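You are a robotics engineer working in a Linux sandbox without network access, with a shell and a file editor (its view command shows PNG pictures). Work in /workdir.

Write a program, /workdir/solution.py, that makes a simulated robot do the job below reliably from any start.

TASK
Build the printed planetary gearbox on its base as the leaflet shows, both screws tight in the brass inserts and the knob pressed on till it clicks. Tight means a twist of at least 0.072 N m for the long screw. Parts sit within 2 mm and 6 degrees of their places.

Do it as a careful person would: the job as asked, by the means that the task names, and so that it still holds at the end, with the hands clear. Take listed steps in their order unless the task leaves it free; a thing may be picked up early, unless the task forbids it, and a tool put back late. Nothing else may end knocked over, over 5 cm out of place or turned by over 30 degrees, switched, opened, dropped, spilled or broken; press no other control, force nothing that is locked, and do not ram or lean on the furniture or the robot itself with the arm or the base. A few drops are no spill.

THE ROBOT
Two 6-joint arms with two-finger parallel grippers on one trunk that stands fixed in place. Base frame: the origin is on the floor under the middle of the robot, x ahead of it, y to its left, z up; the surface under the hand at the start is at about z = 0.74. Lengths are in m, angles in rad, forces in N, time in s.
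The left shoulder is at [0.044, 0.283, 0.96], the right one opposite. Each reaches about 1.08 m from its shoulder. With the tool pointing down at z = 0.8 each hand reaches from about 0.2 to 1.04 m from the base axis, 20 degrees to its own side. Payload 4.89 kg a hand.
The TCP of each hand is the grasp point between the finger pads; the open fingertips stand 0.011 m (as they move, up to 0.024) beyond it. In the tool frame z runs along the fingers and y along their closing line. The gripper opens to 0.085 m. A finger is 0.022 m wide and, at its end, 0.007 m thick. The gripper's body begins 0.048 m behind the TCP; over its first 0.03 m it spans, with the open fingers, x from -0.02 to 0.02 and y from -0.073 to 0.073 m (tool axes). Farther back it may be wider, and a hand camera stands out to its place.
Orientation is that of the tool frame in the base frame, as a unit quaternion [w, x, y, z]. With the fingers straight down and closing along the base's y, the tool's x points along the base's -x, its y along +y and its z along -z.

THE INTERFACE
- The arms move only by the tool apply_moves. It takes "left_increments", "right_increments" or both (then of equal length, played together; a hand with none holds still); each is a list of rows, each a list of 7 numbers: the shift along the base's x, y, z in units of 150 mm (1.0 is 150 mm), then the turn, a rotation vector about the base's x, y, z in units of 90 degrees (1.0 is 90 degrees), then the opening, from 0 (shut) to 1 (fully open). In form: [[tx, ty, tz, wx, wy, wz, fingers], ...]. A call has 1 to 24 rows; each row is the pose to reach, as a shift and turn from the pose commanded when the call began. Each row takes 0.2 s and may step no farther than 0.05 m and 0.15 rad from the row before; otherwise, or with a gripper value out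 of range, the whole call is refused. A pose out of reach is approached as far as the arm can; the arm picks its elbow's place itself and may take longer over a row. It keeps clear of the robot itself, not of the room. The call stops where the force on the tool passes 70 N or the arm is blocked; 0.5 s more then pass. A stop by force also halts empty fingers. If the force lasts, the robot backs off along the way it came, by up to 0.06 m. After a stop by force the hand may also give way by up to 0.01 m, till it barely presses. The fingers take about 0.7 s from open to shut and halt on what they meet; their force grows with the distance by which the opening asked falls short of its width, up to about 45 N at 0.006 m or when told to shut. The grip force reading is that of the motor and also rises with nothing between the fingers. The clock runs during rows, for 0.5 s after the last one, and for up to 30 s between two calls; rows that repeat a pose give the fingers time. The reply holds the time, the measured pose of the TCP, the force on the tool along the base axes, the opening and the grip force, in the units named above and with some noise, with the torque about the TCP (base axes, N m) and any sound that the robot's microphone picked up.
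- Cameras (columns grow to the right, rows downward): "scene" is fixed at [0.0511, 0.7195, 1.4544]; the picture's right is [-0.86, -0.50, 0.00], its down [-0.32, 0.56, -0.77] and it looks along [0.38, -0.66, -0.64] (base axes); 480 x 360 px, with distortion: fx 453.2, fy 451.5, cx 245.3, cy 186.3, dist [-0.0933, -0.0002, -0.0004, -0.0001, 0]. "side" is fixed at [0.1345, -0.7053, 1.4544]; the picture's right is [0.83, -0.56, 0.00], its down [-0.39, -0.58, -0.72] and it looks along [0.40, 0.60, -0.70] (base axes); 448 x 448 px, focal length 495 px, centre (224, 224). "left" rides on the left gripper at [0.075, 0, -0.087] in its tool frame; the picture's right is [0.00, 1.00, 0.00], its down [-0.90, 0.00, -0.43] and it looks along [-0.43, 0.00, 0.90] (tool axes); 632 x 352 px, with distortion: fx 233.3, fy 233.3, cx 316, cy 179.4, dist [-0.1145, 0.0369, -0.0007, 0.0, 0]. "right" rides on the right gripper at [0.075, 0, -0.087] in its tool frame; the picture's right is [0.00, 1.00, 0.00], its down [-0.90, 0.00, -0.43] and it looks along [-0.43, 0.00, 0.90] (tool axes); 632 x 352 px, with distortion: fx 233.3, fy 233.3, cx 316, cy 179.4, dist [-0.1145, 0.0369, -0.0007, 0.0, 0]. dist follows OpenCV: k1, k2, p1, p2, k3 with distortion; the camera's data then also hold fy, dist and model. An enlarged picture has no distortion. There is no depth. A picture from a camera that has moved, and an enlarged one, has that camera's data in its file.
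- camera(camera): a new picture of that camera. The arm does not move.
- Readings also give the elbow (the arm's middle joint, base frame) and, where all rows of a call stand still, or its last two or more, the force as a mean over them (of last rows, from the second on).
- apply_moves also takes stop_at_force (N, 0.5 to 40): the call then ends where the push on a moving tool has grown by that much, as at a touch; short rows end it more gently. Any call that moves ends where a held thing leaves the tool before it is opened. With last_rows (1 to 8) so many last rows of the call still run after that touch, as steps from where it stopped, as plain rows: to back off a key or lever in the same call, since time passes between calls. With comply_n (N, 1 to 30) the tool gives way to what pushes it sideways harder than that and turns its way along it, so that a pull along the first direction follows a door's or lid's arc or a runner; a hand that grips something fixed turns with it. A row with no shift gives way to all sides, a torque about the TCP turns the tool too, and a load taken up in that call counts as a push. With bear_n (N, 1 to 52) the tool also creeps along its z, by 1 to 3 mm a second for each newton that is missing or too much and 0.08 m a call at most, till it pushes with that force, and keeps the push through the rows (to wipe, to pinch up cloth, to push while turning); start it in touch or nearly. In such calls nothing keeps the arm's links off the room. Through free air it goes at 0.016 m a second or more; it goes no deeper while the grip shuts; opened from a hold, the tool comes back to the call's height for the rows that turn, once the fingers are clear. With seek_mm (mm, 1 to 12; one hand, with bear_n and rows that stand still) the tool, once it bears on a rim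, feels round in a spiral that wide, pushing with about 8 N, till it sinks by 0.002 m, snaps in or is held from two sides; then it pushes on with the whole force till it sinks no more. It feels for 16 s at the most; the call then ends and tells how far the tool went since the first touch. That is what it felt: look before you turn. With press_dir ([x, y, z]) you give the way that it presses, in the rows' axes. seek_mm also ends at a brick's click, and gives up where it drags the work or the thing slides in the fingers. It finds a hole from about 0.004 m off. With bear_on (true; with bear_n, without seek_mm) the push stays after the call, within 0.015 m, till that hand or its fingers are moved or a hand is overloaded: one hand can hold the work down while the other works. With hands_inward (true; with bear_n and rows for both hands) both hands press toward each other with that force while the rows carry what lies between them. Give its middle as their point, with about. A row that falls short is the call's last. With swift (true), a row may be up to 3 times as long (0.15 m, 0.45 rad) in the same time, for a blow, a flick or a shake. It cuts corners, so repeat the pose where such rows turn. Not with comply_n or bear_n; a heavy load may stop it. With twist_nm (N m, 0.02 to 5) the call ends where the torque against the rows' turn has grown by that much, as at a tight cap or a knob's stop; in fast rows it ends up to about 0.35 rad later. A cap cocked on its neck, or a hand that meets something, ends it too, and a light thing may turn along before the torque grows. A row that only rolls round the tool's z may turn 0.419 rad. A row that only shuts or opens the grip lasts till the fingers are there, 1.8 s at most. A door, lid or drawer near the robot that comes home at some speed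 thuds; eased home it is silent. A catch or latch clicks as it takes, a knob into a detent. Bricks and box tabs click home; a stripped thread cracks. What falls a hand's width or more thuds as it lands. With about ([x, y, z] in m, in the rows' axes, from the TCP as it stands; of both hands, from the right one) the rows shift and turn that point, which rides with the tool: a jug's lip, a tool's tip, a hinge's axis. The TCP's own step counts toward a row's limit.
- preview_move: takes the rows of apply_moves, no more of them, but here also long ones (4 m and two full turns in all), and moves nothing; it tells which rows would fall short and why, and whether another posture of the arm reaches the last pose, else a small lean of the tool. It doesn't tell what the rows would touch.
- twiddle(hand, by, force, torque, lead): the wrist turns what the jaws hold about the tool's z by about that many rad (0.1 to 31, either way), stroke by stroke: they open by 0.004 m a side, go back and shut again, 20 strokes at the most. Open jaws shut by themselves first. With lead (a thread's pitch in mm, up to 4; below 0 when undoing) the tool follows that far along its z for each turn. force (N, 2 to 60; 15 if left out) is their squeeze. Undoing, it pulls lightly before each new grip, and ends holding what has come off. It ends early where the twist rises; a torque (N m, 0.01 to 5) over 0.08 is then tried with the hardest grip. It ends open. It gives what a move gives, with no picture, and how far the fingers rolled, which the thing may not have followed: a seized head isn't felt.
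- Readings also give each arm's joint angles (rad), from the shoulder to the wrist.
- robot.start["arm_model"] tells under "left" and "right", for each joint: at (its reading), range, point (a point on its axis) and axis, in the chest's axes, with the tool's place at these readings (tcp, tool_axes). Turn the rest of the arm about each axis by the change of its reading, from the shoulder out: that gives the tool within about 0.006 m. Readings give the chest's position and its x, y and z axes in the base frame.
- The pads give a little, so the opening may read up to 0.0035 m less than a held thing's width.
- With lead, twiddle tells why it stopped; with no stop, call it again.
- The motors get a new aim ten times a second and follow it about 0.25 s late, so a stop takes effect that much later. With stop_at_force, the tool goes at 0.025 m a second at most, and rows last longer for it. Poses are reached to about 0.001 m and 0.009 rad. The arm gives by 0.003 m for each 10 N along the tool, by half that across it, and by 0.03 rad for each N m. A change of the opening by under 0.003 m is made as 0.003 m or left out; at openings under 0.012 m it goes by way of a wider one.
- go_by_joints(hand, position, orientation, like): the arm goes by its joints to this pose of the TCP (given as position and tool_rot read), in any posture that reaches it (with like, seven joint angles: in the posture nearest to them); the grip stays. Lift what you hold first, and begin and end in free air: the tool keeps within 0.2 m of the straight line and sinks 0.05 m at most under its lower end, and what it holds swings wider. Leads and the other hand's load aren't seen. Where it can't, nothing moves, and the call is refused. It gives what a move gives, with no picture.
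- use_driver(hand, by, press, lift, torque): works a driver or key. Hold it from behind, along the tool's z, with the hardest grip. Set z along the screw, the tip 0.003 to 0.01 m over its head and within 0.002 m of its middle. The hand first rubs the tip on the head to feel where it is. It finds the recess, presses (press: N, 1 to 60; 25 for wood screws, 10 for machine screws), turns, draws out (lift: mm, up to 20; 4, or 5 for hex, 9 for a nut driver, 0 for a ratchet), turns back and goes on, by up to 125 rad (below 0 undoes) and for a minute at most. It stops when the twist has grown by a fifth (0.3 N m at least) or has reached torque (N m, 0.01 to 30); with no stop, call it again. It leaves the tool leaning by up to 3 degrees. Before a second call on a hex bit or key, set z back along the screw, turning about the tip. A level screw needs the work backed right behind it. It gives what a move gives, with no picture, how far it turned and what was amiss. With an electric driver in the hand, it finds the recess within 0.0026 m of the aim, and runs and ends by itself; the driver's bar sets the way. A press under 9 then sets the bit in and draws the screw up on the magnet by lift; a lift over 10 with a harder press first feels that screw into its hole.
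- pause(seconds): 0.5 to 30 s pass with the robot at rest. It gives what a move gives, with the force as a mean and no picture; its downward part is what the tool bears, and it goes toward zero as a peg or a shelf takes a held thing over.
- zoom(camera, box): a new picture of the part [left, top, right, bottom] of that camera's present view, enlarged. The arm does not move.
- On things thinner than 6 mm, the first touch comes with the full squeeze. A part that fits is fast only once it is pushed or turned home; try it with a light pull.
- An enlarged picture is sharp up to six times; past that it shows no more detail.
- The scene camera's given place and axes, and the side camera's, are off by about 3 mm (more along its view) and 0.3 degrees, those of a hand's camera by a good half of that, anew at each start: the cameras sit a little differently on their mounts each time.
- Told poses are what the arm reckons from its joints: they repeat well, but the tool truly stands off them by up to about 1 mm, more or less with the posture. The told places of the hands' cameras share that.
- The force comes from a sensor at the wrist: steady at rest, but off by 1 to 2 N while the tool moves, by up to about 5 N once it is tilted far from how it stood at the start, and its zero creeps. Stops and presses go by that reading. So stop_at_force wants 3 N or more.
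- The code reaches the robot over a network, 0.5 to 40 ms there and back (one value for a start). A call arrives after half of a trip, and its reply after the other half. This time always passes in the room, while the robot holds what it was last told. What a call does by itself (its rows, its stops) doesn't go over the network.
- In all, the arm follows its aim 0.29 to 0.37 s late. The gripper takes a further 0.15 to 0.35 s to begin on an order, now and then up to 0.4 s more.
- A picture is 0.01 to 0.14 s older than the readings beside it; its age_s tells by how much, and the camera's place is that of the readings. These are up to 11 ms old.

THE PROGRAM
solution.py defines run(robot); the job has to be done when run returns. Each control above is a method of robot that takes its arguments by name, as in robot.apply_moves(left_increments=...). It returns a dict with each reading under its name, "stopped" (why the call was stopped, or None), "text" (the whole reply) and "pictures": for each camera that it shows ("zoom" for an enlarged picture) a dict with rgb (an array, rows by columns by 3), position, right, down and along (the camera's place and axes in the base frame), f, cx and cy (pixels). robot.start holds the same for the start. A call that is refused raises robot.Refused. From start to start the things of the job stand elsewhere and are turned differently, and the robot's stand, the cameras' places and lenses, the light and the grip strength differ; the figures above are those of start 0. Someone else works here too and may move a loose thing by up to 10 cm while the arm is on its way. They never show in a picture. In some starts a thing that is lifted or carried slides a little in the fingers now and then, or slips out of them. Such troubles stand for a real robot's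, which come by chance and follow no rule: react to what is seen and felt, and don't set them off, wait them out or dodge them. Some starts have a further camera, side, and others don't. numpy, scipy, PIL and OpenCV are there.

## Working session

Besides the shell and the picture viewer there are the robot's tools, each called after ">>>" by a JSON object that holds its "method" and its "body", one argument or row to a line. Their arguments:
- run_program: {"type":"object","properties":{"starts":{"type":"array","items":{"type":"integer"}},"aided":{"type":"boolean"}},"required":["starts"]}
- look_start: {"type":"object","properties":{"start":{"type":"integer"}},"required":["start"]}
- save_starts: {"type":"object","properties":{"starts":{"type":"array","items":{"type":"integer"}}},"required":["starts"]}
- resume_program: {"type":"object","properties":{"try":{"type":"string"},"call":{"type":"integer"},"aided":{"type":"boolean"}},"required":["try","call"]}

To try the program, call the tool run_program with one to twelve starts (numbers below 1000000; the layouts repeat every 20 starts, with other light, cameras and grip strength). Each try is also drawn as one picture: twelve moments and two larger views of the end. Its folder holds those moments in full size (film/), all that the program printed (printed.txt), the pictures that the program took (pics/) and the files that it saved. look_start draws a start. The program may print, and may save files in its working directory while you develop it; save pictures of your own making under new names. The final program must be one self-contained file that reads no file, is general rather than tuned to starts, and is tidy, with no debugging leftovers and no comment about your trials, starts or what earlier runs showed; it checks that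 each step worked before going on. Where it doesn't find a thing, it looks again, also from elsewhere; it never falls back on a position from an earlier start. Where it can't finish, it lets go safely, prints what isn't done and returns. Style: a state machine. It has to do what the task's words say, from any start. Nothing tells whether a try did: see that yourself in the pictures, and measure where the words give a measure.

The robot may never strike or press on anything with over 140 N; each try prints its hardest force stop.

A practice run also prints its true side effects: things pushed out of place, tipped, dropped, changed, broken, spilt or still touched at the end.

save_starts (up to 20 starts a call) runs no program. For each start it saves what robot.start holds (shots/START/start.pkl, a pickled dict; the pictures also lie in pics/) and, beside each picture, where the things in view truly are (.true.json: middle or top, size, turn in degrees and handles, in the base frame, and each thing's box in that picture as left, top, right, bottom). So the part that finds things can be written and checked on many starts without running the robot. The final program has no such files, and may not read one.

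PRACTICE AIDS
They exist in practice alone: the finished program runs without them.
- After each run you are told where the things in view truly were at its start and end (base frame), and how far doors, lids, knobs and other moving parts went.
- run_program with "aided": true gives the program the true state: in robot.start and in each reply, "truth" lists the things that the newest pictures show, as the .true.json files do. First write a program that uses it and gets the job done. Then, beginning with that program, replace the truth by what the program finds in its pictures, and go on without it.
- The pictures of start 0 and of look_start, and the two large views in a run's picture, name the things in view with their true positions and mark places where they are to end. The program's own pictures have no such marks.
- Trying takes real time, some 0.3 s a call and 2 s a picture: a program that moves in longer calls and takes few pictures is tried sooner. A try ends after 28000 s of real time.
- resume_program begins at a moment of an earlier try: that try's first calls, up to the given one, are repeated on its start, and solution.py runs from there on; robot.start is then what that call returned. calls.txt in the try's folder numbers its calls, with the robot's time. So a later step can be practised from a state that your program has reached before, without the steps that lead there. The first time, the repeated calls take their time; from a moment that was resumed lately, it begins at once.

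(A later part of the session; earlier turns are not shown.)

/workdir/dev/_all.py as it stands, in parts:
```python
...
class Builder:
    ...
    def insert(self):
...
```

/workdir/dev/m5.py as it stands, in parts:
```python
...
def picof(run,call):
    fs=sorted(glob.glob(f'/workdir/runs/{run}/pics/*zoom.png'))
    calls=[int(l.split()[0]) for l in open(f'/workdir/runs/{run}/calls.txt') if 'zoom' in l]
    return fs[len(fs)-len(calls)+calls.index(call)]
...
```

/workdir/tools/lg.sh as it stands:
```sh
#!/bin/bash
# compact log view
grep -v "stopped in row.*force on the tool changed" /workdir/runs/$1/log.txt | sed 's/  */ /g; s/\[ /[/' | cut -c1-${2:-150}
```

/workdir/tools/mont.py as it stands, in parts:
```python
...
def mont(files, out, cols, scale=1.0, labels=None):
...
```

View /workdir/runs/018_start8/film.png

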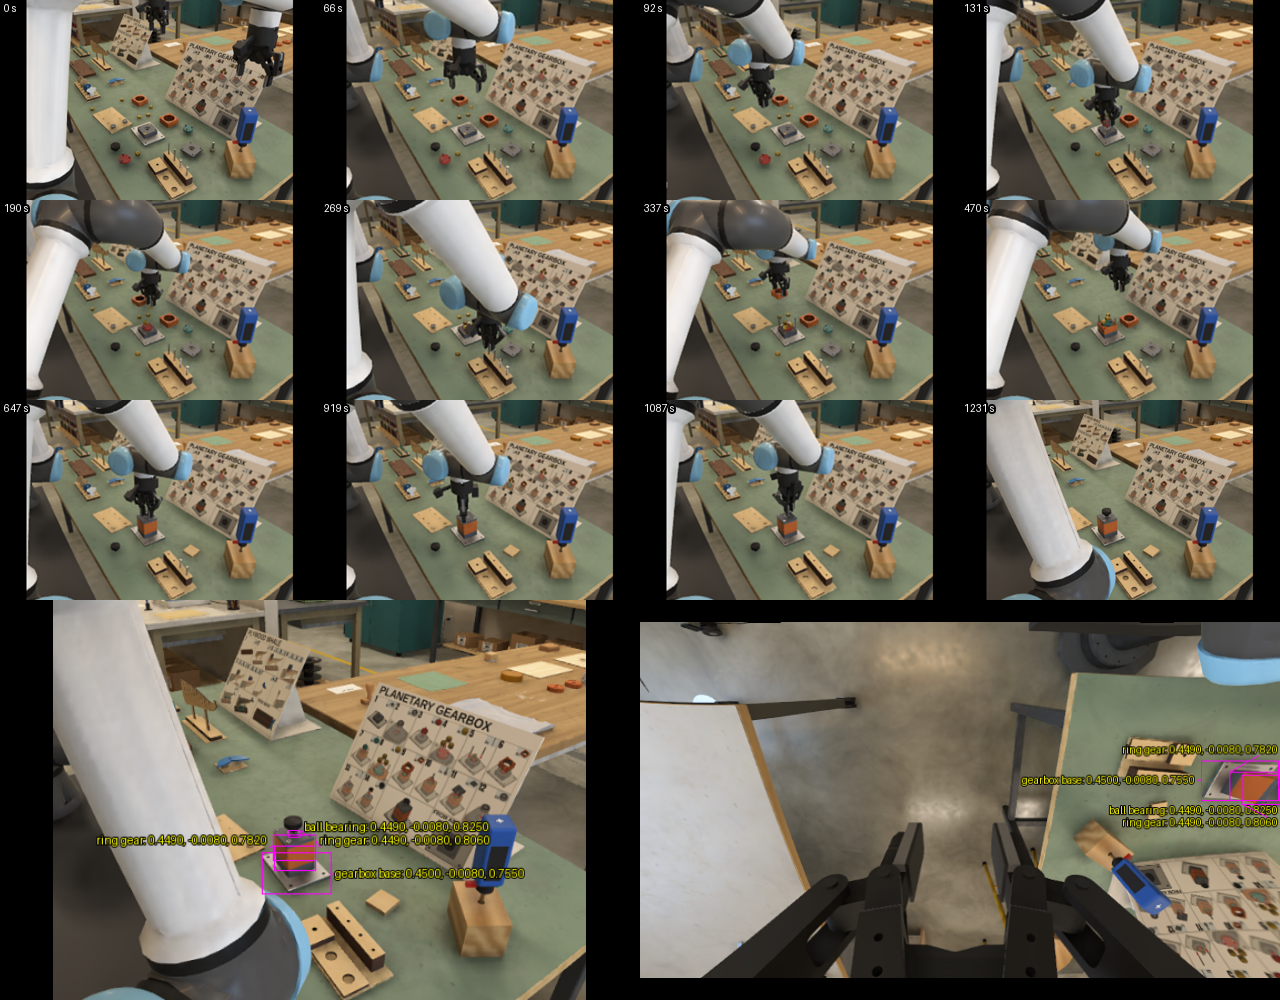

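```bash
cd /workdir; tools/lg.sh 018_start0 170 | sed -n '/== carry \[the lower ring/,$p' | grep -v "settle<\|go<pick\|set_fingers\|go<release" | cut -c1-140 | head -110
```

```text
== carry [the lower ring] call 200 t=361 real 433
 measure_grasp #202 [416.08 -9.53 872.60] yaw -19.1 tilt 0.4 share 0.94 moved -0.38 -0.33 -0.10
 measure_stack #203 [395.97 -3.08 740.00] yaw 70.6 tilt 0.0 share 0.87 moved 0.15 -0.18 -0.00
== insert [the lower ring] call 203 t=365 real 438
 go<insert #204 r [397.20 -2.30 858.30] yaw -19.8 tilt 0.3 err 0.9 0.6 0.0 F 0.8 -0.4 0.6 w 58.0 
 go<insert #207 r [397.00 -2.30 797.50] yaw -19.8 tilt 0.2 err 1.3 1.0 5.2 F -0.7 0.1 1.2 w 58.0 STOP
 left 0.21
== release [the lower ring] call 207 t=378 real 454
== check [the lower ring] call 210 t=383 real 458
 check #211 [396.32 -2.76 769.73] yaw -19.6 tilt 0.1 share 0.93 moved 0.35 0.32 -0.26
== choose [the middle carrier] call 211 t=383 real 459
== pick [the middle carrier] call 211 t=383 real 459
 pick #215 [531.05 -256.91 739.87] yaw 105.4 tilt 0.2 share 0.74 moved -1.35 0.69 -1.63
 measure_grasp #222 [530.42 -257.40 815.09] yaw 105.5 tilt 1.3 share 0.65 moved -0.43 -0.38 0.21
== carry [the middle carrier] call 222 t=402 real 476
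 measure_grasp #224 [398.80 -15.61 837.97] yaw 92.7 tilt 0.5 share 0.74 moved -0.24 -0.20 -0.01
 measure_stack #225 [396.20 -2.49 739.96] yaw 70.3 tilt 0.0 share 0.80 moved 0.23 0.59 -0.04
== insert [the middle carrier] call 225 t=406 real 481
 go<insert #226 r [396.20 -3.10 833.80] yaw -72.5 tilt 1.1 err -0.2 -0.7 0.6 F 0.1 0.5 0.6 w 40.0 
 go<insert #229 r [396.60 -2.10 817.90] yaw -72.5 tilt 1.1 err -0.2 -0.4 4.8 F 0.5 0.0 1.1 w 40.0 STOP
 left -0.29
== release [the middle carrier] call 229 t=414 real 499
== check [the middle carrier] call 232 t=419 real 505
 check #233 [396.19 -2.41 781.02] yaw 92.7 tilt 0.4 share 0.75 moved -0.01 0.08 0.06
== choose [planet 1 of stage 2] call 233 t=419 real 506
== pick [planet 1 of stage 2] call 233 t=419 real 507
 pick #237 [553.33 -4.80 741.10] yaw -0.0 tilt 0.6 share 0.97 moved -1.40 0.86 -0.87
 teeth [(np.float64(-7.7), np.float32(0.56)), (np.float64(-7.7), np.float32(0.61))]
 measure_grasp #244 [553.38 -4.81 816.21] yaw -7.7 tilt 0.4 share 0.77 moved -0.37 0.25 -0.09
== carry [planet 1 of stage 2] call 244 t=437 real 522
 measure_grasp #246 [393.73 13.13 857.92] yaw 131.0 tilt 0.2 share 0.69 moved -0.51 0.58 0.00
 measure_stack #247 [396.06 -2.30 739.97] yaw 70.3 tilt 0.0 share 0.66 moved -0.14 0.19 0.01
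 measure_stack #247 [396.16 -1.77 781.04] yaw 92.7 tilt 0.0 share 0.77 moved 0.11 0.45 0.01
== insert [planet 1 of stage 2] call 247 t=443 real 529
 go<insert #248 r [395.70 12.40 843.40] yaw 154.0 tilt 0.7 err -0.5 -0.6 -0.1 F -0.2 0.2 0.8 w 17.2 
 go<insert #250 r [396.80 13.00 830.40] yaw 154.0 tilt 0.7 err 0.1 -0.4 5.9 F 0.0 -0.4 1.4 w 17.2 STOP
 left 0.95
== release [planet 1 of stage 2] call 250 t=449 real 537
== check [planet 1 of stage 2] call 253 t=454 real 541
 check #254 [394.87 13.79 801.89] yaw 130.7 tilt 0.3 share 0.87 moved -0.58 0.58 -0.08
 teeth off -0.383053867781864
== choose [planet 2 of stage 2] call 254 t=454 real 542
== pick [planet 2 of stage 2] call 254 t=454 real 543
 pick #258 [215.36 141.87 740.56] yaw -0.0 tilt 0.5 share 0.95 moved -0.80 0.35 0.03
 teeth [(np.float64(-4.3), np.float32(0.42)), (np.float64(-4.4), np.float32(0.74))]
 measure_grasp #265 [215.32 141.47 814.85] yaw -4.4 tilt 0.3 share 0.79 moved 0.02 -0.18 -0.01
== carry [planet 2 of stage 2] call 265 t=473 real 560
 measure_grasp #267 [382.59 -9.20 858.45] yaw 70.8 tilt 0.2 share 0.54 moved -0.66 0.09 -0.00
 measure_stack #268 [396.20 -2.20 739.96] yaw 70.3 tilt 0.0 share 0.80 moved 0.14 0.10 -0.01
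 measure_stack #268 [396.13 -1.67 781.04] yaw 93.2 tilt 0.0 share 0.71 moved -0.16 -0.01 0.01
== insert [planet 2 of stage 2] call 268 t=477 real 565
 go<insert #269 r [383.60 -10.60 843.40] yaw 89.2 tilt 0.7 err -0.6 -0.4 -0.2 F 0.1 0.0 0.5 w 16.8 
 go<insert #271 r [384.50 -10.20 830.20] yaw 89.2 tilt 0.7 err -0.2 -0.2 5.4 F 0.0 0.2 2.0 w 16.8 STOP
 left 0.60
== release [planet 2 of stage 2] call 271 t=484 real 576
== check [planet 2 of stage 2] call 274 t=488 real 582
 check #275 [384.13 -9.89 802.54] yaw 69.5 tilt 0.1 share 0.82 moved 0.55 0.01 0.58
 teeth off 1.888968458788549
== choose [planet 3 of stage 2] call 275 t=488 real 583
== pick [planet 3 of stage 2] call 275 t=488 real 583
 pick #279 [327.70 324.88 740.24] yaw -0.0 tilt 0.2 share 0.96 moved -0.55 0.49 0.04
 teeth [(np.float64(-3.5), np.float32(0.63)), (np.float64(-3.2), np.float32(0.38))]
 measure_grasp #286 [327.71 325.09 815.18] yaw -3.4 tilt 0.5 share 0.74 moved -0.30 0.28 0.04
== carry [planet 3 of stage 2] call 286 t=505 real 599
 measure_grasp #288 [408.79 -10.34 857.63] yaw -80.3 tilt 0.2 share 0.82 moved -0.13 -0.92 0.05
 measure_stack #289 [396.36 -2.78 739.94] yaw 70.3 tilt 0.0 share 0.72 moved 0.17 -0.59 -0.02
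 measure_stack #289 [396.59 -2.09 781.03] yaw 92.6 tilt 0.0 share 0.69 moved 0.30 0.17 0.01
== insert [planet 3 of stage 2] call 289 t=510 real 605
 go<insert #290 r [409.10 -9.10 842.80] yaw -30.5 tilt 0.2 err -0.4 -0.9 -0.4 F 0.0 0.1 0.6 w 16.8 
 go<insert #292 r [409.90 -7.80 829.60] yaw -30.5 tilt 0.2 err 0.1 -0.3 5.1 F 0.0 -0.6 2.6 w 16.8 STOP
 left 0.39
== release [planet 3 of stage 2] call 292 t=516 real 612
== check [planet 3 of stage 2] call 295 t=521 real 618
 check #296 [409.88 -8.40 802.58] yaw -79.3 tilt 0.1 share 0.95 moved -0.03 0.58 0.64
 teeth off -0.01678773901805642
== choose [the upper ring] call 296 t=521 real 619
== pick [the upper ring] call 296 t=521 real 619
 pick #300 [515.57 251.51 740.25] yaw 59.2 tilt 0.1 share 0.95 moved -0.61 0.55 -0.21
 measure_grasp #306 [515.15 251.24 814.99] yaw 59.2 tilt 0.1 share 0.86 moved -0.19 -0.04 0.14
== carry [the upper ring] call 306 t=539 real 633
 measure_grasp #308 [415.41 -10.18 872.13] yaw -19.3 tilt 0.2 share 0.94 moved -0.16 -0.36 -0.26
 measure_stack #309 [396.05 -3.24 739.91] yaw 70.1 tilt 0.0 share 0.70 moved -0.31 -0.46 -0.03
== insert [the upper ring] call 309 t=543 real 639
 go<insert #310 r [395.60 -3.10 858.70] yaw -19.5 tilt 0.3 err -0.3 -0.3 0.0 F 0.5 -0.3 0.6 w 58.0 
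 go<insert #311 r [395.60 -2.10 839.60] yaw -19.5 tilt 0.3 err -0.3 0.7 22.9 F 0.5 0.1 2.5 w 58.0 STOP
 left 17.91
 insert #312 r [395.30 -2.80 839.70] yaw -19.6 tilt 0.4 err -0.6 0.0 1.1 F 0.7 0.1 3.1 w 58.0 
 go<insert #313 r [395.50 -1.90 839.40] yaw -19.6 tilt 0.3 err -0.4 0.9 22.7 F 0.1 0.5 3.2 w 58.0 STOP
 left 17.71
 insert #314 r [395.10 -2.80 839.10] yaw -19.3 tilt 0.5 err -0.8 0.0 0.7 F 0.3 1.2 5.0 w 58.0 
 go<insert #315 r [395.40 -2.30 839.00] yaw -19.3 tilt 0.6 err -0.5 0.5 22.3 F 0.5 0.5 2.4 w 58.0 STOP
 left 17.31
 insert #316 r [395.70 -3.00 839.30] yaw -19.5 tilt 0.6 err -0.2 -0.2 1.3 F 0.6 0.8 5.4 w 58.0 
 go<insert #317 r [395.60 -2.90 839.10] yaw -19.5 tilt 0.8 err -0.3 -0.1 22.4 F 0.1 0.5 2.4 w 58.0 STOP
 left 17.41
 insert #318 r [395.00 -2.60 839.30] yaw -19.6 tilt 0.3 err -0.9 0.2 1.2 F 0.4 1.4 3.7 w 58.0 
 go<insert #319 r [395.30 -2.80 839.30] yaw -19.6 tilt 0.3 err -0.6 0.0 22.6 F 0.8 0.9 2.8 w 58.0 STOP
 left 17.61
 insert #320 r [395.10 -2.40 839.00] yaw -19.6 tilt 0.3 err -0.8 0.4 0.7 F 1.3 1.1 5.0 w 58.0 
 go<insert #321 r [395.60 -2.00 838.70] yaw -19.6 tilt 0.4 err -0.3 0.8 22.0 F 1.5 0.5 3.8 w 58.0 STOP
 left 17.01
 insert #322 r [395.70 -2.70 839.20] yaw -19.5 tilt 0.6 err -0.2 0.1 1.5 F 0.1 0.6 5.1 w 58.0 
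!!! TROUBLE insert the upper ring it did not go in
Traceback (most recent call last):
 File "/workdir/dev/wrap.py", line 92, in main
 try: B.run(state)
 ~~~~~^^^^^^^
 File "/workdir/dev/_all.py", line 1277, in run
 state = getattr(self, state)()
 File "/workdir/dev/wrap.py", line 84, in f
```

```bash
cd /workdir; for s in 6 10 11; do echo START $s; tools/lg.sh 018_start$s 260 | grep -B6 -m1 -A1 "TROUBLE"; done; head -c 1500 runs/018_start11/calls.txt
```

```text
START 6
== choose [the output carrier] call 57 t=115 real 192
 go<park #58 r [349.80 -680.30 1150.40] yaw -0.1 tilt 0.3 err -0.2 -0.3 0.4 F 0.1 -1.0 0.2 w 11.8 
== calibrate [the output carrier] call 58 t=121 real 195
 mount left [-1.2136 0.9322 -0.9445 2.2427 -1.689 -2.7246 2.0638] [362.60 -123.82 740.00] yaw 77.8 tilt 0.0
== choose [the output carrier] call 69 t=142 real 214
== pick [the output carrier] call 69 t=142 real 214
!!! TROUBLE pick the output carrier the hand did not get to its place
== recover [the output carrier] call 70 t=146 real 216
START 10
 go<release #173 r [413.50 -3.10 857.30] yaw 18.1 tilt 0.3 err 0.5 -0.1 0.5 F -0.1 -0.3 -0.6 w 12.8 
 go<release #174 r [413.40 -3.40 887.20] yaw 18.1 tilt 0.3 err 0.4 -0.4 0.4 F 0.1 -0.4 -0.1 w 12.8 
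== check [dowel 2] call 174 t=296 real 364
 check #175 [413.30 -3.42 749.87] yaw -73.4 tilt 0.1 share 0.57 moved -0.10 -0.17 -0.15
== choose [the lower ring] call 175 t=296 real 365
== pick [the lower ring] call 175 t=296 real 365
!!! TROUBLE pick the lower ring the hand did not get to its place
== recover [the lower ring] call 176 t=300 real 367
START 11
 knob [517.98 -299.73 739.25] yaw -0.0 tilt 0.0
 dowel [361.74 -175.87 746.92] yaw -87.2 tilt 0.0
 dowel [363.45 -210.83 746.92] yaw -87.2 tilt 0.0
 screw [365.16 -245.79 746.92] yaw -87.2 tilt 0.0
 screw [366.87 -280.75 746.92] yaw -87.2 tilt 0.0
== calibrate [the bearing in the base] call 19 t=25 real 127
!!! TROUBLE calibrate the bearing in the base the hand did not get to its place
== recover [the bearing in the base] call 21 t=60 real 142
1 1.6 s apply_moves
2 6.2 s apply_moves
3 7.4 s apply_moves
4 9.4 s apply_moves
5 9.4 s zoom
6 11.6 s apply_moves
7 11.6 s zoom
8 14.0 s apply_moves
9 14.0 s zoom
10 16.0 s apply_moves
11 16.0 s zoom
12 18.2 s apply_moves
13 18.3 s zoom
14 20.3 s apply_moves
15 20.3 s zoom
16 22.7 s apply_moves
17 22.7 s zoom
18 24.9 s apply_moves
19 24.9 s zoom
20 59.1 s apply_moves
21 60.1 s apply_moves
```

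```bash
cd /workdir; for s in 6 10 11; do echo START $s; grep -B4 -A12 "TROUBLE" runs/018_start$s/log.txt | cut -c1-420 | head -24; done; grep -n "#20 \|#21 " runs/018_start11/log.txt | cut -c1-600
```

```text
START 6
== calibrate [the output carrier] call 58 t=121 real 195
    mount left [-1.2136  0.9322 -0.9445  2.2427 -1.689  -2.7246  2.0638] [ 362.60 -123.82  740.00] yaw   77.8 tilt  0.0
== choose [the output carrier] call 69 t=142 real 214
== pick [the output carrier] call 69 t=142 real 214
!!! TROUBLE pick the output carrier the hand did not get to its place
== recover [the output carrier] call 70 t=146 real 216
      set_fingers<recover  #71 l [ 334.30 -256.60  870.30] yaw   17.2 tilt  0.3 err   0.1   0.2   0.1 F   0.2   0.8   0.3 w 52.5 
      go<recover           #72 l [ 334.50 -256.70  872.10] yaw   17.2 tilt  0.3 err   0.3   0.1 -78.1 F   0.4   0.6   0.4 w 52.5 
      set_fingers<recover  #73 l [ 334.50 -256.70  872.10] yaw   17.2 tilt  0.3 err   0.0   0.0   0.0 F   0.5   0.7   0.5 w 85.1 
      go<park              #75 l [ 339.10   16.50  878.00] yaw   12.2 tilt  0.3 err -10.9 -663.5 -272.0 F   0.2   0.9   0.1 w 85.1 
      go<take_survey       #76 r [ 350.20 -680.40 1120.00] yaw   -0.1 tilt  0.3 err   0.2  -0.4   0.0 F   0.1  -1.0  -0.4 w 11.8 
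      go<take_survey       #77 r [ 575.30 -480.30 1120.20] yaw   -0.1 tilt  0.3 err   0.3  -0.3   0.2 F   0.4  -0.1   0.2 w 11.8 
      go<take_survey       #79 r [ 575.00 -250.10 1119.80] yaw   -0.1 tilt  0.1 err   0.0  -0.1  -0.2 F   0.3   0.2  -0.1 w 11.8 
      go<take_survey       #81 r [ 575.30    0.30 1119.50] yaw   -0.1 tilt  0.1 err   0.3   0.3  -0.5 F   0.1   0.5   0.2 w 11.8 
      go<take_survey       #83 r [ 574.90  200.00 1119.90] yaw   -0.1 tilt  0.1 err  -0.1   0.0  -0.1 F  -0.3   0.1   0.5 w 11.8 
      go<take_survey       #85 r [ 449.00  199.90 1119.80] yaw   -0.1 tilt  0.3 err 114.0  -0.1  -0.2 F   0.2  -0.8  -0.3 w 11.8 
      go<take_survey       #87 r [ 448.50  198.50 1119.70] yaw   -0.1 tilt  0.1 err 113.5 198.5  -0.3 F   0.4  -0.3  -0.2 w 11.8 
--
   found [(array([ 240., -343.,  739.]), np.float64(0.87)), (array([ 204., -352.,  744.]), np.float64(0.41)), (array([ 267., -349.,  743.]), np.float64(0.37)), (array([ 253., -363.,  742.]), np.float64(0.31))]
== choose [the output carrier] call 92 t=172 real 246
      go<park              #93 r [ 349.30 -679.70 1150.00] yaw   -0.1 tilt  0.0 err  -0.7   0.3   0.0 F   0.3  -0.8  -0.0 w 11.8 
== pick [the output carrier] call 93 t=178 real 249
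!!! TROUBLE pick the output carrier the hand did not get to its place
== recover [the output carrier] call 94 t=182 real 251
START 10
== check [dowel 2] call 174 t=296 real 364
    check          #175 [ 413.30   -3.42  749.87] yaw  -73.4 tilt  0.1 share 0.57  moved -0.10 -0.17 -0.15
== choose [the lower ring] call 175 t=296 real 365
== pick [the lower ring] call 175 t=296 real 365
!!! TROUBLE pick the lower ring the hand did not get to its place
== recover [the lower ring] call 176 t=300 real 367
      set_fingers<recover  #177 r [ 342.30  290.70  886.70] yaw    7.3 tilt  0.3 err   0.3  -0.4   0.1 F  -0.0  -0.4  -0.5 w 70.4 
      go<recover           #178 r [ 342.40  290.70  890.80] yaw    7.3 tilt  0.3 err   0.4  -0.4 -75.8 F   0.5  -0.5  -0.7 w 70.4 
      set_fingers<recover  #179 r [ 342.40  290.70  890.80] yaw    6.8 tilt  0.3 err   0.0   0.0   0.0 F   0.2  -0.6  -0.8 w 85.1 
      go<take_survey       #180 r [ 342.40  290.70  890.80] yaw    6.8 tilt  0.3 err   0.0   0.0 -229.2 F   0.0  -0.6  -0.8 w 85.1 
      go<take_survey       #181 r [ 575.20 -480.30 1119.70] yaw    0.2 tilt  0.5 err   0.2  -0.3  -0.3 F  -0.0  -0.8   0.2 w 85.1 
      go<take_survey       #183 r [ 575.10 -249.90 1119.90] yaw    0.2 tilt  0.5 err   0.1   0.1  -0.1 F   0.6   0.4  -0.3 w 85.1 
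      go<take_survey       #185 r [ 574.40    0.00 1119.30] yaw    0.2 tilt  0.5 err  -0.6  -0.0  -0.7 F   0.1   0.1  -0.2 w 85.1 
      go<take_survey       #187 r [ 574.90  200.20 1119.80] yaw    0.2 tilt  0.5 err  -0.1   0.2  -0.2 F  -0.1  -0.1   0.1 w 85.1 
      go<take_survey       #189 r [ 335.50  199.50 1119.50] yaw    0.2 tilt  0.5 err   0.5  -0.5  -0.5 F  -0.2  -0.3  -0.9 w 85.1 
      go<take_survey       #191 r [ 334.80    0.00 1119.50] yaw    0.2 tilt  0.5 err  -0.2  -0.0  -0.5 F   0.1  -1.2  -0.8 w 85.1 
      go<take_survey       #193 r [ 334.80 -249.70 1120.30] yaw    0.2 tilt  0.5 err  -0.2   0.3   0.3 F   0.5  -1.0  -0.5 w 85.1 
      go<take_survey       #195 r [ 334.70 -480.00 1120.20] yaw    0.2 tilt  0.5 err  -0.3   0.0   0.2 F   0.1  -1.0  -0.3 w 85.1 
   found [(array([260., 309., 738.]), np.float64(1.24)), (array([513., 235., 740.]), np.float64(1.12))]
== choose [the lower ring] call 196 t=325 real 392
== pick [the lower ring] call 196 t=325 real 392
!!! TROUBLE pick the lower ring the hand did not get to its place
== recover [the lower ring] call 198 t=334 real 397
      set_fingers<recover  #199 r [ 541.90  249.60  933.60] yaw   52.0 tilt  0.7 err   0.0  -0.1   0.0 F   0.1  -0.1  -0.4 w 70.4 
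START 11
    dowel [ 363.45 -210.83  746.92] yaw  -87.2 tilt  0.0
    screw [ 365.16 -245.79  746.92] yaw  -87.2 tilt  0.0
    screw [ 366.87 -280.75  746.92] yaw  -87.2 tilt  0.0
== calibrate [the bearing in the base] call 19 t=25 real 127
!!! TROUBLE calibrate the bearing in the base the hand did not get to its place
== recover [the bearing in the base] call 21 t=60 real 142
Traceback (most recent call last):
  File "/workdir/dev/wrap.py", line 92, in main
    try: B.run(state)
         ~~~~~^^^^^^^
  File "/workdir/dev/_all.py", line 1277, in run
    state = getattr(self, state)()
  File "/workdir/dev/wrap.py", line 84, in f
    out=fn(self)
  File "/workdir/dev/_all.py", line 1288, in recover
    hand.set_fingers(self.grip_width(self.part.kind))
                                     ^^^^^^^^^^^^^^
```

```bash
cd /workdir; ls runs/018_start0/pics | tail -12; python3 tools/mont.py v/a.png 2 1 runs/018_start0/pics/309_zoom.png runs/018_start0/pics/323_zoom.png runs/018_start0/pics/296_zoom.png runs/018_start0/pics/225_zoom.png 2>&1 | tail -2; cat tools/mont.py
```

```text
336_zoom.json
336_zoom.png
338_zoom.json
338_zoom.png
345_zoom.json
345_zoom.png
347_zoom.json
347_zoom.png
348_zoom.json
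348_zoom.png
363_zoom.json
363_zoom.png
    h=max(i.shape[0] for i in ims); w=max(i.shape[1] for i in ims)
ValueError: max() iterable argument is empty
import sys, cv2, numpy as np
def mont(files, out, cols, scale=1.0, labels=None):
    ims=[cv2.imread(f) if isinstance(f,str) else f for f in files]
    ims=[i for i in ims if i is not None]
    if scale!=1: ims=[cv2.resize(i,None,fx=scale,fy=scale,interpolation=cv2.INTER_AREA if scale<1 else cv2.INTER_CUBIC) for i in ims]
    h=max(i.shape[0] for i in ims); w=max(i.shape[1] for i in ims)
    rows=(len(ims)+cols-1)//cols
    M=np.zeros((rows*h,cols*w,3),np.uint8)
    for k,i in enumerate(ims):
        r,c=divmod(k,cols); M[r*h:r*h+i.shape[0],c*w:c*w+i.shape[1]]=i
        if labels: cv2.putText(M,str(labels[k]),(c*w+3,r*h+14),0,0.5,(0,255,255),1,cv2.LINE_AA)
    cv2.imwrite(out,M)
if __name__=='__main__':
    import os
    fs=sys.argv[4:]
    mont(fs,sys.argv[1],int(sys.argv[2]),float(sys.argv[3]),[os.path.basename(f)[:-4] for f in fs])
```

```bash
cd /workdir; cat dev/m5.py; head -40 runs/018_start11/log.txt | cut -c1-200; sed -n 18,24p runs/018_start11/calls.txt
```

```text
import sys; sys.path.insert(0,'/workdir/dev')
from dv import *
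import re
def mount(run):
    l=[l for l in open(f'/workdir/runs/{run}/log.txt') if 'mount right' in l][0]
    return np.array(re.search(r'\[(.*?)\]',l).group(1).split(),float)*1e-3
def picof(run,call):
    fs=sorted(glob.glob(f'/workdir/runs/{run}/pics/*zoom.png'))
    calls=[int(l.split()[0]) for l in open(f'/workdir/runs/{run}/calls.txt') if 'zoom' in l]
    return fs[len(fs)-len(calls)+calls.index(call)]
def view(run,call): return load(picof(run,call),mount(run))
if __name__=='__main__':
    ims=[]
    for c in (118,120):
        v=view('017_start4',c); p,_=G.locate(G.PLANET,[v],G.shift(0.5246,-0.1576,0.74),G.doubts(2,0.01,0,0))
        ims.append(gridlines(ortho(v,p,0.011,0.011,0.00003,0.011),0.011,0.011,0.00003,0.002))
    for c in (187,189):
        v=view('017_start0',c); p,_=G.locate(G.RING,[v],G.shift(0.45287,0.15535,0.74)@G.spin(np.radians(43.1)),G.doubts(2,0.01,0,0.02))
        ims.append(gridlines(ortho(v,p,0.033,0.033,0.00009,0.024),0.033,0.033,0.00009,0.005))
    mont(ims,'/tmp/a.jpg',2)
/workdir/runs/018_start11
== start [the bearing in the base] call 0 t=0 real 0
      go<start             #1 r [ 626.90 -303.10 1119.90] yaw    0.0 tilt  0.0 err   0.2   0.3  -0.1 F  -0.6   0.0   0.6 w 85.3 
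      go<park              #2 l [ 349.70  680.00 1149.90] yaw   -0.1 tilt  0.0 err  -0.3   0.0  -0.1 F  -0.6   0.8  -0.2 w 85.3 
      go<take_survey       #3 r [ 626.90 -303.50 1119.90] yaw    0.0 tilt  0.0 err   0.2  -0.1  -0.1 F  -0.2  -0.0  -0.0 w 85.3 
      go<take_survey       #4 r [ 575.20 -480.00 1119.70] yaw    0.0 tilt  0.0 err   0.2   0.0  -0.3 F  -0.2  -0.9   0.4 w 85.3 
      go<take_survey       #6 r [ 575.10 -249.40 1120.20] yaw   -0.1 tilt  0.0 err   0.1   0.6   0.2 F  -0.1   0.3  -0.1 w 85.3 
      go<take_survey       #8 r [ 575.00    0.70 1119.70] yaw    0.0 tilt  0.0 err   0.0   0.7  -0.3 F  -0.1   0.5   0.4 w 85.3 
      go<take_survey       #10 r [ 575.30  200.30 1120.20] yaw    0.0 tilt  0.0 err   0.3   0.3   0.2 F  -0.8   0.1   0.5 w 85.3 
      go<take_survey       #12 r [ 335.50  199.90 1119.80] yaw    0.0 tilt  0.0 err   0.5  -0.1  -0.2 F  -0.6  -0.4  -0.3 w 85.3 
      go<take_survey       #14 r [ 334.80    0.00 1120.60] yaw   -0.1 tilt  0.0 err  -0.2  -0.0   0.6 F  -0.3  -1.4  -0.2 w 85.3 
      go<take_survey       #16 r [ 334.60 -249.80 1119.70] yaw    0.0 tilt  0.0 err  -0.4   0.2  -0.3 F  -0.5  -1.1  -0.1 w 85.3 
      go<take_survey       #18 r [ 334.80 -479.40 1120.60] yaw    0.0 tilt  0.0 err  -0.2   0.6   0.6 F  -0.5  -0.7   0.4 w 85.3 
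    base [ 807.69 -125.31  739.39] yaw   47.7 tilt  0.0
    rack [ 364.31 -228.31  740.92] yaw  -87.2 tilt  0.0
    driver [ 432.55 -425.48  740.18] yaw    5.2 tilt  0.0
    block [ 433.20 -425.49  738.78] yaw   94.4 tilt  0.0
    board [ 310.89  112.22  740.30] yaw   82.9 tilt  0.0
    bearing [ 330.75   46.24  752.97] yaw    0.0 tilt  0.0
    bearing [ 274.97   52.84  753.59] yaw    0.0 tilt  0.0
    output carrier [ 254.97  -83.77  739.89] yaw  106.1 tilt  0.0
    middle carrier [ 234.98 -370.95  740.35] yaw    8.2 tilt  0.0
    planet [ 324.22  151.20  745.38] yaw    0.0 tilt  0.0
    planet [ 468.70  163.79  740.28] yaw    0.0 tilt  0.0
    planet [ 310.96 -119.14  739.82] yaw   -0.0 tilt  0.0
    planet [ 307.90  -40.42  739.61] yaw   -0.0 tilt  0.0
    planet [ 440.10  275.01  740.31] yaw    0.0 tilt  0.0
    planet [ 423.61  197.08  740.35] yaw    0.0 tilt  0.0
    ring [ 460.24   93.43  740.08] yaw   83.5 tilt  0.0
    ring [ 522.75  -10.78  739.92] yaw   75.4 tilt  0.0
    sun gear [ 225.43 -286.15  740.31] yaw   -0.0 tilt  0.0
    cover [ 541.37 -136.14  749.65] yaw   82.2 tilt  0.0
    knob [ 517.98 -299.73  739.25] yaw   -0.0 tilt  0.0
    dowel [ 361.74 -175.87  746.92] yaw  -87.2 tilt  0.0
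    dowel [ 363.45 -210.83  746.92] yaw  -87.2 tilt  0.0
    screw [ 365.16 -245.79  746.92] yaw  -87.2 tilt  0.0
    screw [ 366.87 -280.75  746.92] yaw  -87.2 tilt  0.0
== calibrate [the bearing in the base] call 19 t=25 real 127
!!! TROUBLE calibrate the bearing in the base the hand did not get to its place
== recover [the bearing in the base] call 21 t=60 real 142
18 24.9 s apply_moves
19 24.9 s zoom
20 59.1 s apply_moves
21 60.1 s apply_moves
```

View /workdir/runs/018_start11/film.png

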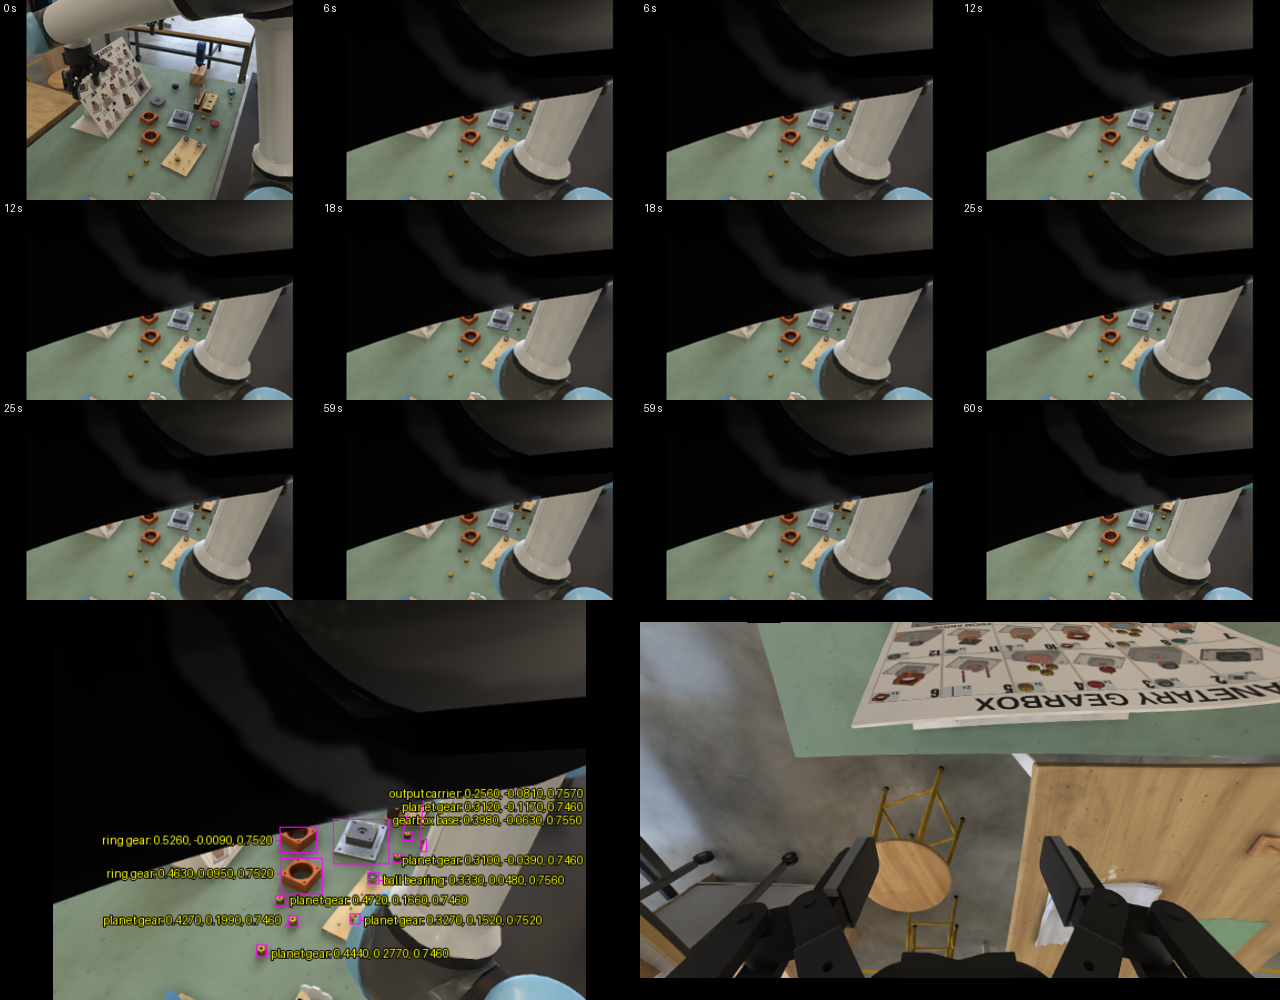

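```bash
cd /workdir; cat > /tmp/p.py <<'E'
import sys; sys.path.insert(0,'/workdir/dev')
from m5 import *
run=sys.argv[1]; calls=list(map(int,sys.argv[2:]))
mont([picof(run,c) for c in calls],'/workdir/v/a.jpg',2,1,calls)
E
cp /tmp/p.py tools/p.py; python3 tools/p.py 018_start0 233 296 309 323
```

```text
(no output)
```

View /workdir/v/a.jpg

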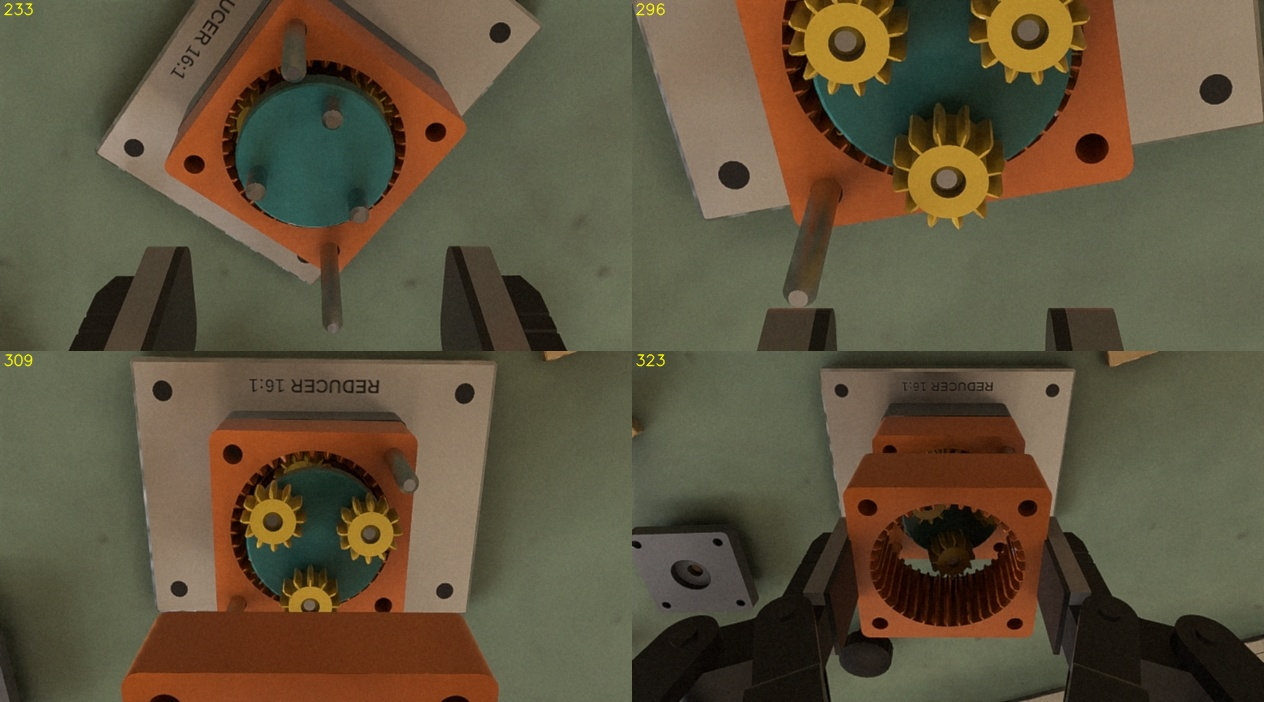

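```bash
cd /workdir; for s in 4 2 8 7; do echo START $s; tools/lg.sh 018_start$s 130 | awk '/^== /{p=($0 ~ /(insert|check) \[the (lower ring|upper ring|middle|sun|cover|bearing in the cover)/)} p' | grep -v "settle<\|go<pick\|set_fingers\|go<release\|^ insert #\|go<insert.*w [0-9.]* $" | head -50; done
```

```text
START 4
== insert [the lower ring] call 193 t=332 real 391
 go<insert #198 r [411.20 -111.60 857.80] yaw -15.1 tilt 0.4 err 1.0 0.3 66.5 F 0.8 -0.1 0.0 w 58.0 STOP
 left 59.81
 go<insert #200 r [411.40 -112.20 834.30] yaw -15.3 tilt 0.2 err 1.2 -0.3 43.0 F 2.0 -0.5 -0.7 w 58.0 STOP
 left 36.31
 go<insert #202 r [410.70 -112.00 803.10] yaw -15.4 tilt 0.3 err 0.5 -0.1 11.8 F 0.0 1.0 1.1 w 58.0 STOP
 left 5.11
 go<insert #204 r [410.60 -112.20 802.90] yaw -15.4 tilt 0.5 err 0.4 -0.3 11.6 F 0.6 0.4 1.0 w 58.0 STOP
 left 4.91
 go<insert #206 r [410.60 -112.00 802.90] yaw -15.1 tilt 0.4 err 0.4 -0.1 11.6 F 1.3 0.5 0.6 w 58.0 STOP
 left 4.91
 go<insert #208 r [410.30 -112.00 802.70] yaw -15.2 tilt 0.3 err 0.1 -0.1 11.4 F 0.8 0.7 0.3 w 58.0 STOP
 left 4.71
!!! TROUBLE insert the lower ring it did not go in
Traceback (most recent call last):
 File "/workdir/dev/wrap.py", line 92, in main
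 try: B.run(state)
 ~~~~~^^^^^^^
 File "/workdir/dev/_all.py", line 1277, in run
 state = getattr(self, state)()
 File "/workdir/dev/wrap.py", line 84, in f
 out=fn(self)
 File "/workdir/dev/_all.py", line 1207, in insert
 raise Trouble("it did not go in")
gearbox.Trouble: it did not go in
END index 7 calls 210 real 523 cpu 49 Trouble('it did not go in')
START 2
== insert [the lower ring] call 226 t=396 real 454
 go<insert #231 r [434.30 -64.70 798.10] yaw 1.0 tilt 0.5 err 0.0 -0.2 5.0 F -0.5 -0.2 1.3 w 58.0 STOP
 left 0.16
== check [the lower ring] call 234 t=416 real 480
 check #235 [433.79 -64.68 769.60] yaw 91.2 tilt 0.1 share 0.94 moved -0.03 -0.13 -0.34
== insert [the middle carrier] call 248 t=433 real 498
 go<insert #250 r [432.70 -64.90 818.10] yaw -49.9 tilt 1.2 err -0.2 -0.2 4.8 F -0.8 -0.7 0.9 w 39.5 STOP
 left -0.23
== check [the middle carrier] call 253 t=443 real 519
 check #254 [433.37 -65.08 780.90] yaw -5.2 tilt 0.1 share 0.74 moved -0.28 -0.25 -0.00
== insert [the upper ring] call 332 t=568 real 655
 go<insert #339 r [433.60 -65.00 821.70] yaw 1.3 tilt 0.4 err 0.0 -0.4 4.9 F -1.0 -0.5 0.3 w 58.0 STOP
 left 0.17
== check [the upper ring] call 342 t=588 real 692
 check #343 [433.65 -65.14 793.60] yaw 1.0 tilt 0.2 share 0.92 moved 0.18 -0.38 -0.29
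== insert [the sun gear] call 356 t=608 real 712
 go<insert #360 r [433.20 -65.70 846.60] yaw 14.1 tilt 0.6 err -0.4 -0.6 4.8 F -1.5 -0.7 1.3 w 7.6 STOP
 left 0.18
== check [the sun gear] call 363 t=621 real 767
 check #364 [433.63 -65.16 802.68] yaw 8.4 tilt 0.3 share 0.81 moved 0.12 0.10 0.83
 teeth off -5.251397140686196e-06
== insert [the cover] call 377 t=639 real 787
 go<insert #382 r [433.50 -65.00 837.70] yaw 0.8 tilt 0.8 err 0.0 -0.2 4.8 F -1.1 -0.3 0.9 w 58.0 STOP
 left -0.08
== check [the cover] call 385 t=655 real 811
 check #386 [433.65 -64.93 817.66] yaw 0.8 tilt 0.2 share 0.87 moved 0.19 0.15 -0.16
== insert [the bearing in the cover] call 400 t=675 real 833
 go<insert #406 r [434.40 -64.90 850.20] yaw 15.6 tilt 0.4 err -0.2 -0.4 7.6 F -0.9 -1.2 0.7 w 22.0 STOP
 left 2.65
== check [the bearing in the cover] call 412 t=698 real 913
 check #413 [433.50 -65.04 822.05] yaw 0.9 tilt 0.6 share 0.99 moved -0.19 -0.12 0.25
START 8
== insert [the lower ring] call 198 t=342 real 424
 go<insert #203 r [448.90 -7.00 797.90] yaw -1.8 tilt 0.4 err 0.1 0.7 5.3 F -0.4 -0.2 1.4 w 58.1 STOP
 left 0.28
== check [the lower ring] call 206 t=362 real 450
 check #207 [449.82 -7.18 769.69] yaw -1.8 tilt 0.1 share 0.96 moved 0.71 0.18 -0.23
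== insert [the middle carrier] call 220 t=379 real 469
 go<insert #225 r [449.40 -6.60 830.10] yaw -17.0 tilt 1.2 err -0.1 0.5 16.9 F 0.4 0.3 -0.2 w 40.0 STOP
 left 11.79
 go<insert #227 r [449.50 -6.80 818.40] yaw -17.2 tilt 1.2 err -0.0 0.3 5.2 F -0.2 0.7 1.0 w 40.0 STOP
 left 0.09
== check [the middle carrier] call 230 t=400 real 519
 check #231 [449.63 -7.03 781.21] yaw 58.6 tilt 0.2 share 0.76 moved 0.14 -0.01 0.29
== insert [the upper ring] call 308 t=520 real 656
 go<insert #312 r [449.50 -6.70 821.20] yaw -1.6 tilt 0.2 err -0.0 0.5 5.0 F 0.2 0.6 0.8 w 58.1 STOP
 left 0.22
== check [the upper ring] call 315 t=535 real 680
 check #316 [449.76 -6.61 793.94] yaw -1.6 tilt 0.1 share 0.89 moved 0.12 0.50 0.06
== insert [the sun gear] call 330 t=558 real 701
 go<insert #332 r [449.60 -6.10 846.20] yaw 20.0 tilt 1.3 err 0.1 0.5 5.1 F -0.1 0.3 0.6 w 7.8 STOP
 left 0.11
== check [the sun gear] call 335 t=568 real 727
 check #336 [450.10 -6.91 801.53] yaw 59.8 tilt 0.2 share 0.66 moved 0.51 -0.34 -0.30
 teeth off -2.3853472774244704e-06
== insert [the cover] call 350 t=588 real 748
 go<insert #352 r [449.80 -6.30 838.40] yaw -1.9 tilt 0.3 err 0.1 0.5 5.3 F 0.3 0.5 1.1 w 58.1 STOP
 left 0.25
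== check [the cover] call 355 t=599 real 765
 check #356 [449.82 -6.07 817.68] yaw -1.7 tilt 0.1 share 0.90 moved 0.16 0.46 -0.12
== insert [the bearing in the cover] call 369 t=617 real 787
 go<insert #373 r [449.80 -6.20 850.60] yaw 20.6 tilt 0.4 err -0.1 0.6 8.4 F -0.3 0.3 1.0 w 21.8 STOP
 left 3.43
 #374 apply_moves: the right tool went since the first touch: [-0.0009, -0.0015, -0.0002]
 left 2.63
== check [the bearing in the cover] call 381 t=655 real 1061
 check #382 [448.62 -7.58 822.08] yaw -9.3 tilt 0.1 share 0.97 moved -1.24 -1.33 0.27
START 7
```

```bash
cd /workdir; for s in 2 8; do tools/lg.sh 018_start$s 130 | grep -A1 "measure_stack" | grep "measure_stack" | awk '{print $2,$3,$4,$5,$6,$7,$8}' | tr -d '[]' | awk '{if($1==p){printf "%s carrier offset %.2f %.2f z %.0f yaw %.1f\n",$1,$2-x,$3-y,$4,$6-w}; p=$1;x=$2;y=$3;w=$6}'; done
cat > /tmp/q.py <<'E'
import sys; sys.path.insert(0,'/workdir/dev')
from m5 import *
ims=[]
for c,(x,y,w,h) in ((237,(216,76,200,200)),(296,(240,90,160,160)),(300,(220,60,200,200)),(306,(220,40,200,200))):
    im=cv2.imread(picof('018_start0',c))[y:y+h,x:x+w]
    im=cv2.resize(im,(560,560),interpolation=cv2.INTER_CUBIC); ims.append(np.clip(im*1.6,0,255).astype(np.uint8))
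mont(ims,'/workdir/v/a.jpg',2)
E
python3 /tmp/q.py
```

```text
#88 carrier offset 0.24 0.32 z 757 yaw -29.9
#109 carrier offset -0.08 0.09 z 757 yaw -31.0
#133 carrier offset 0.36 0.24 z 757 yaw -31.6
#268 carrier offset -0.24 -0.15 z 781 yaw -96.6
#290 carrier offset 0.04 0.05 z 781 yaw -95.7
#310 carrier offset -0.31 -0.04 z 781 yaw -95.6
#88 carrier offset 0.23 0.02 z 757 yaw -0.1
#108 carrier offset 0.18 -0.32 z 757 yaw -0.1
#133 carrier offset 0.33 -0.32 z 757 yaw 0.1
#244 carrier offset 0.04 -0.19 z 781 yaw -29.6
#266 carrier offset -0.32 -0.79 z 781 yaw -29.2
#286 carrier offset 0.20 -0.59 z 781 yaw -29.7
```

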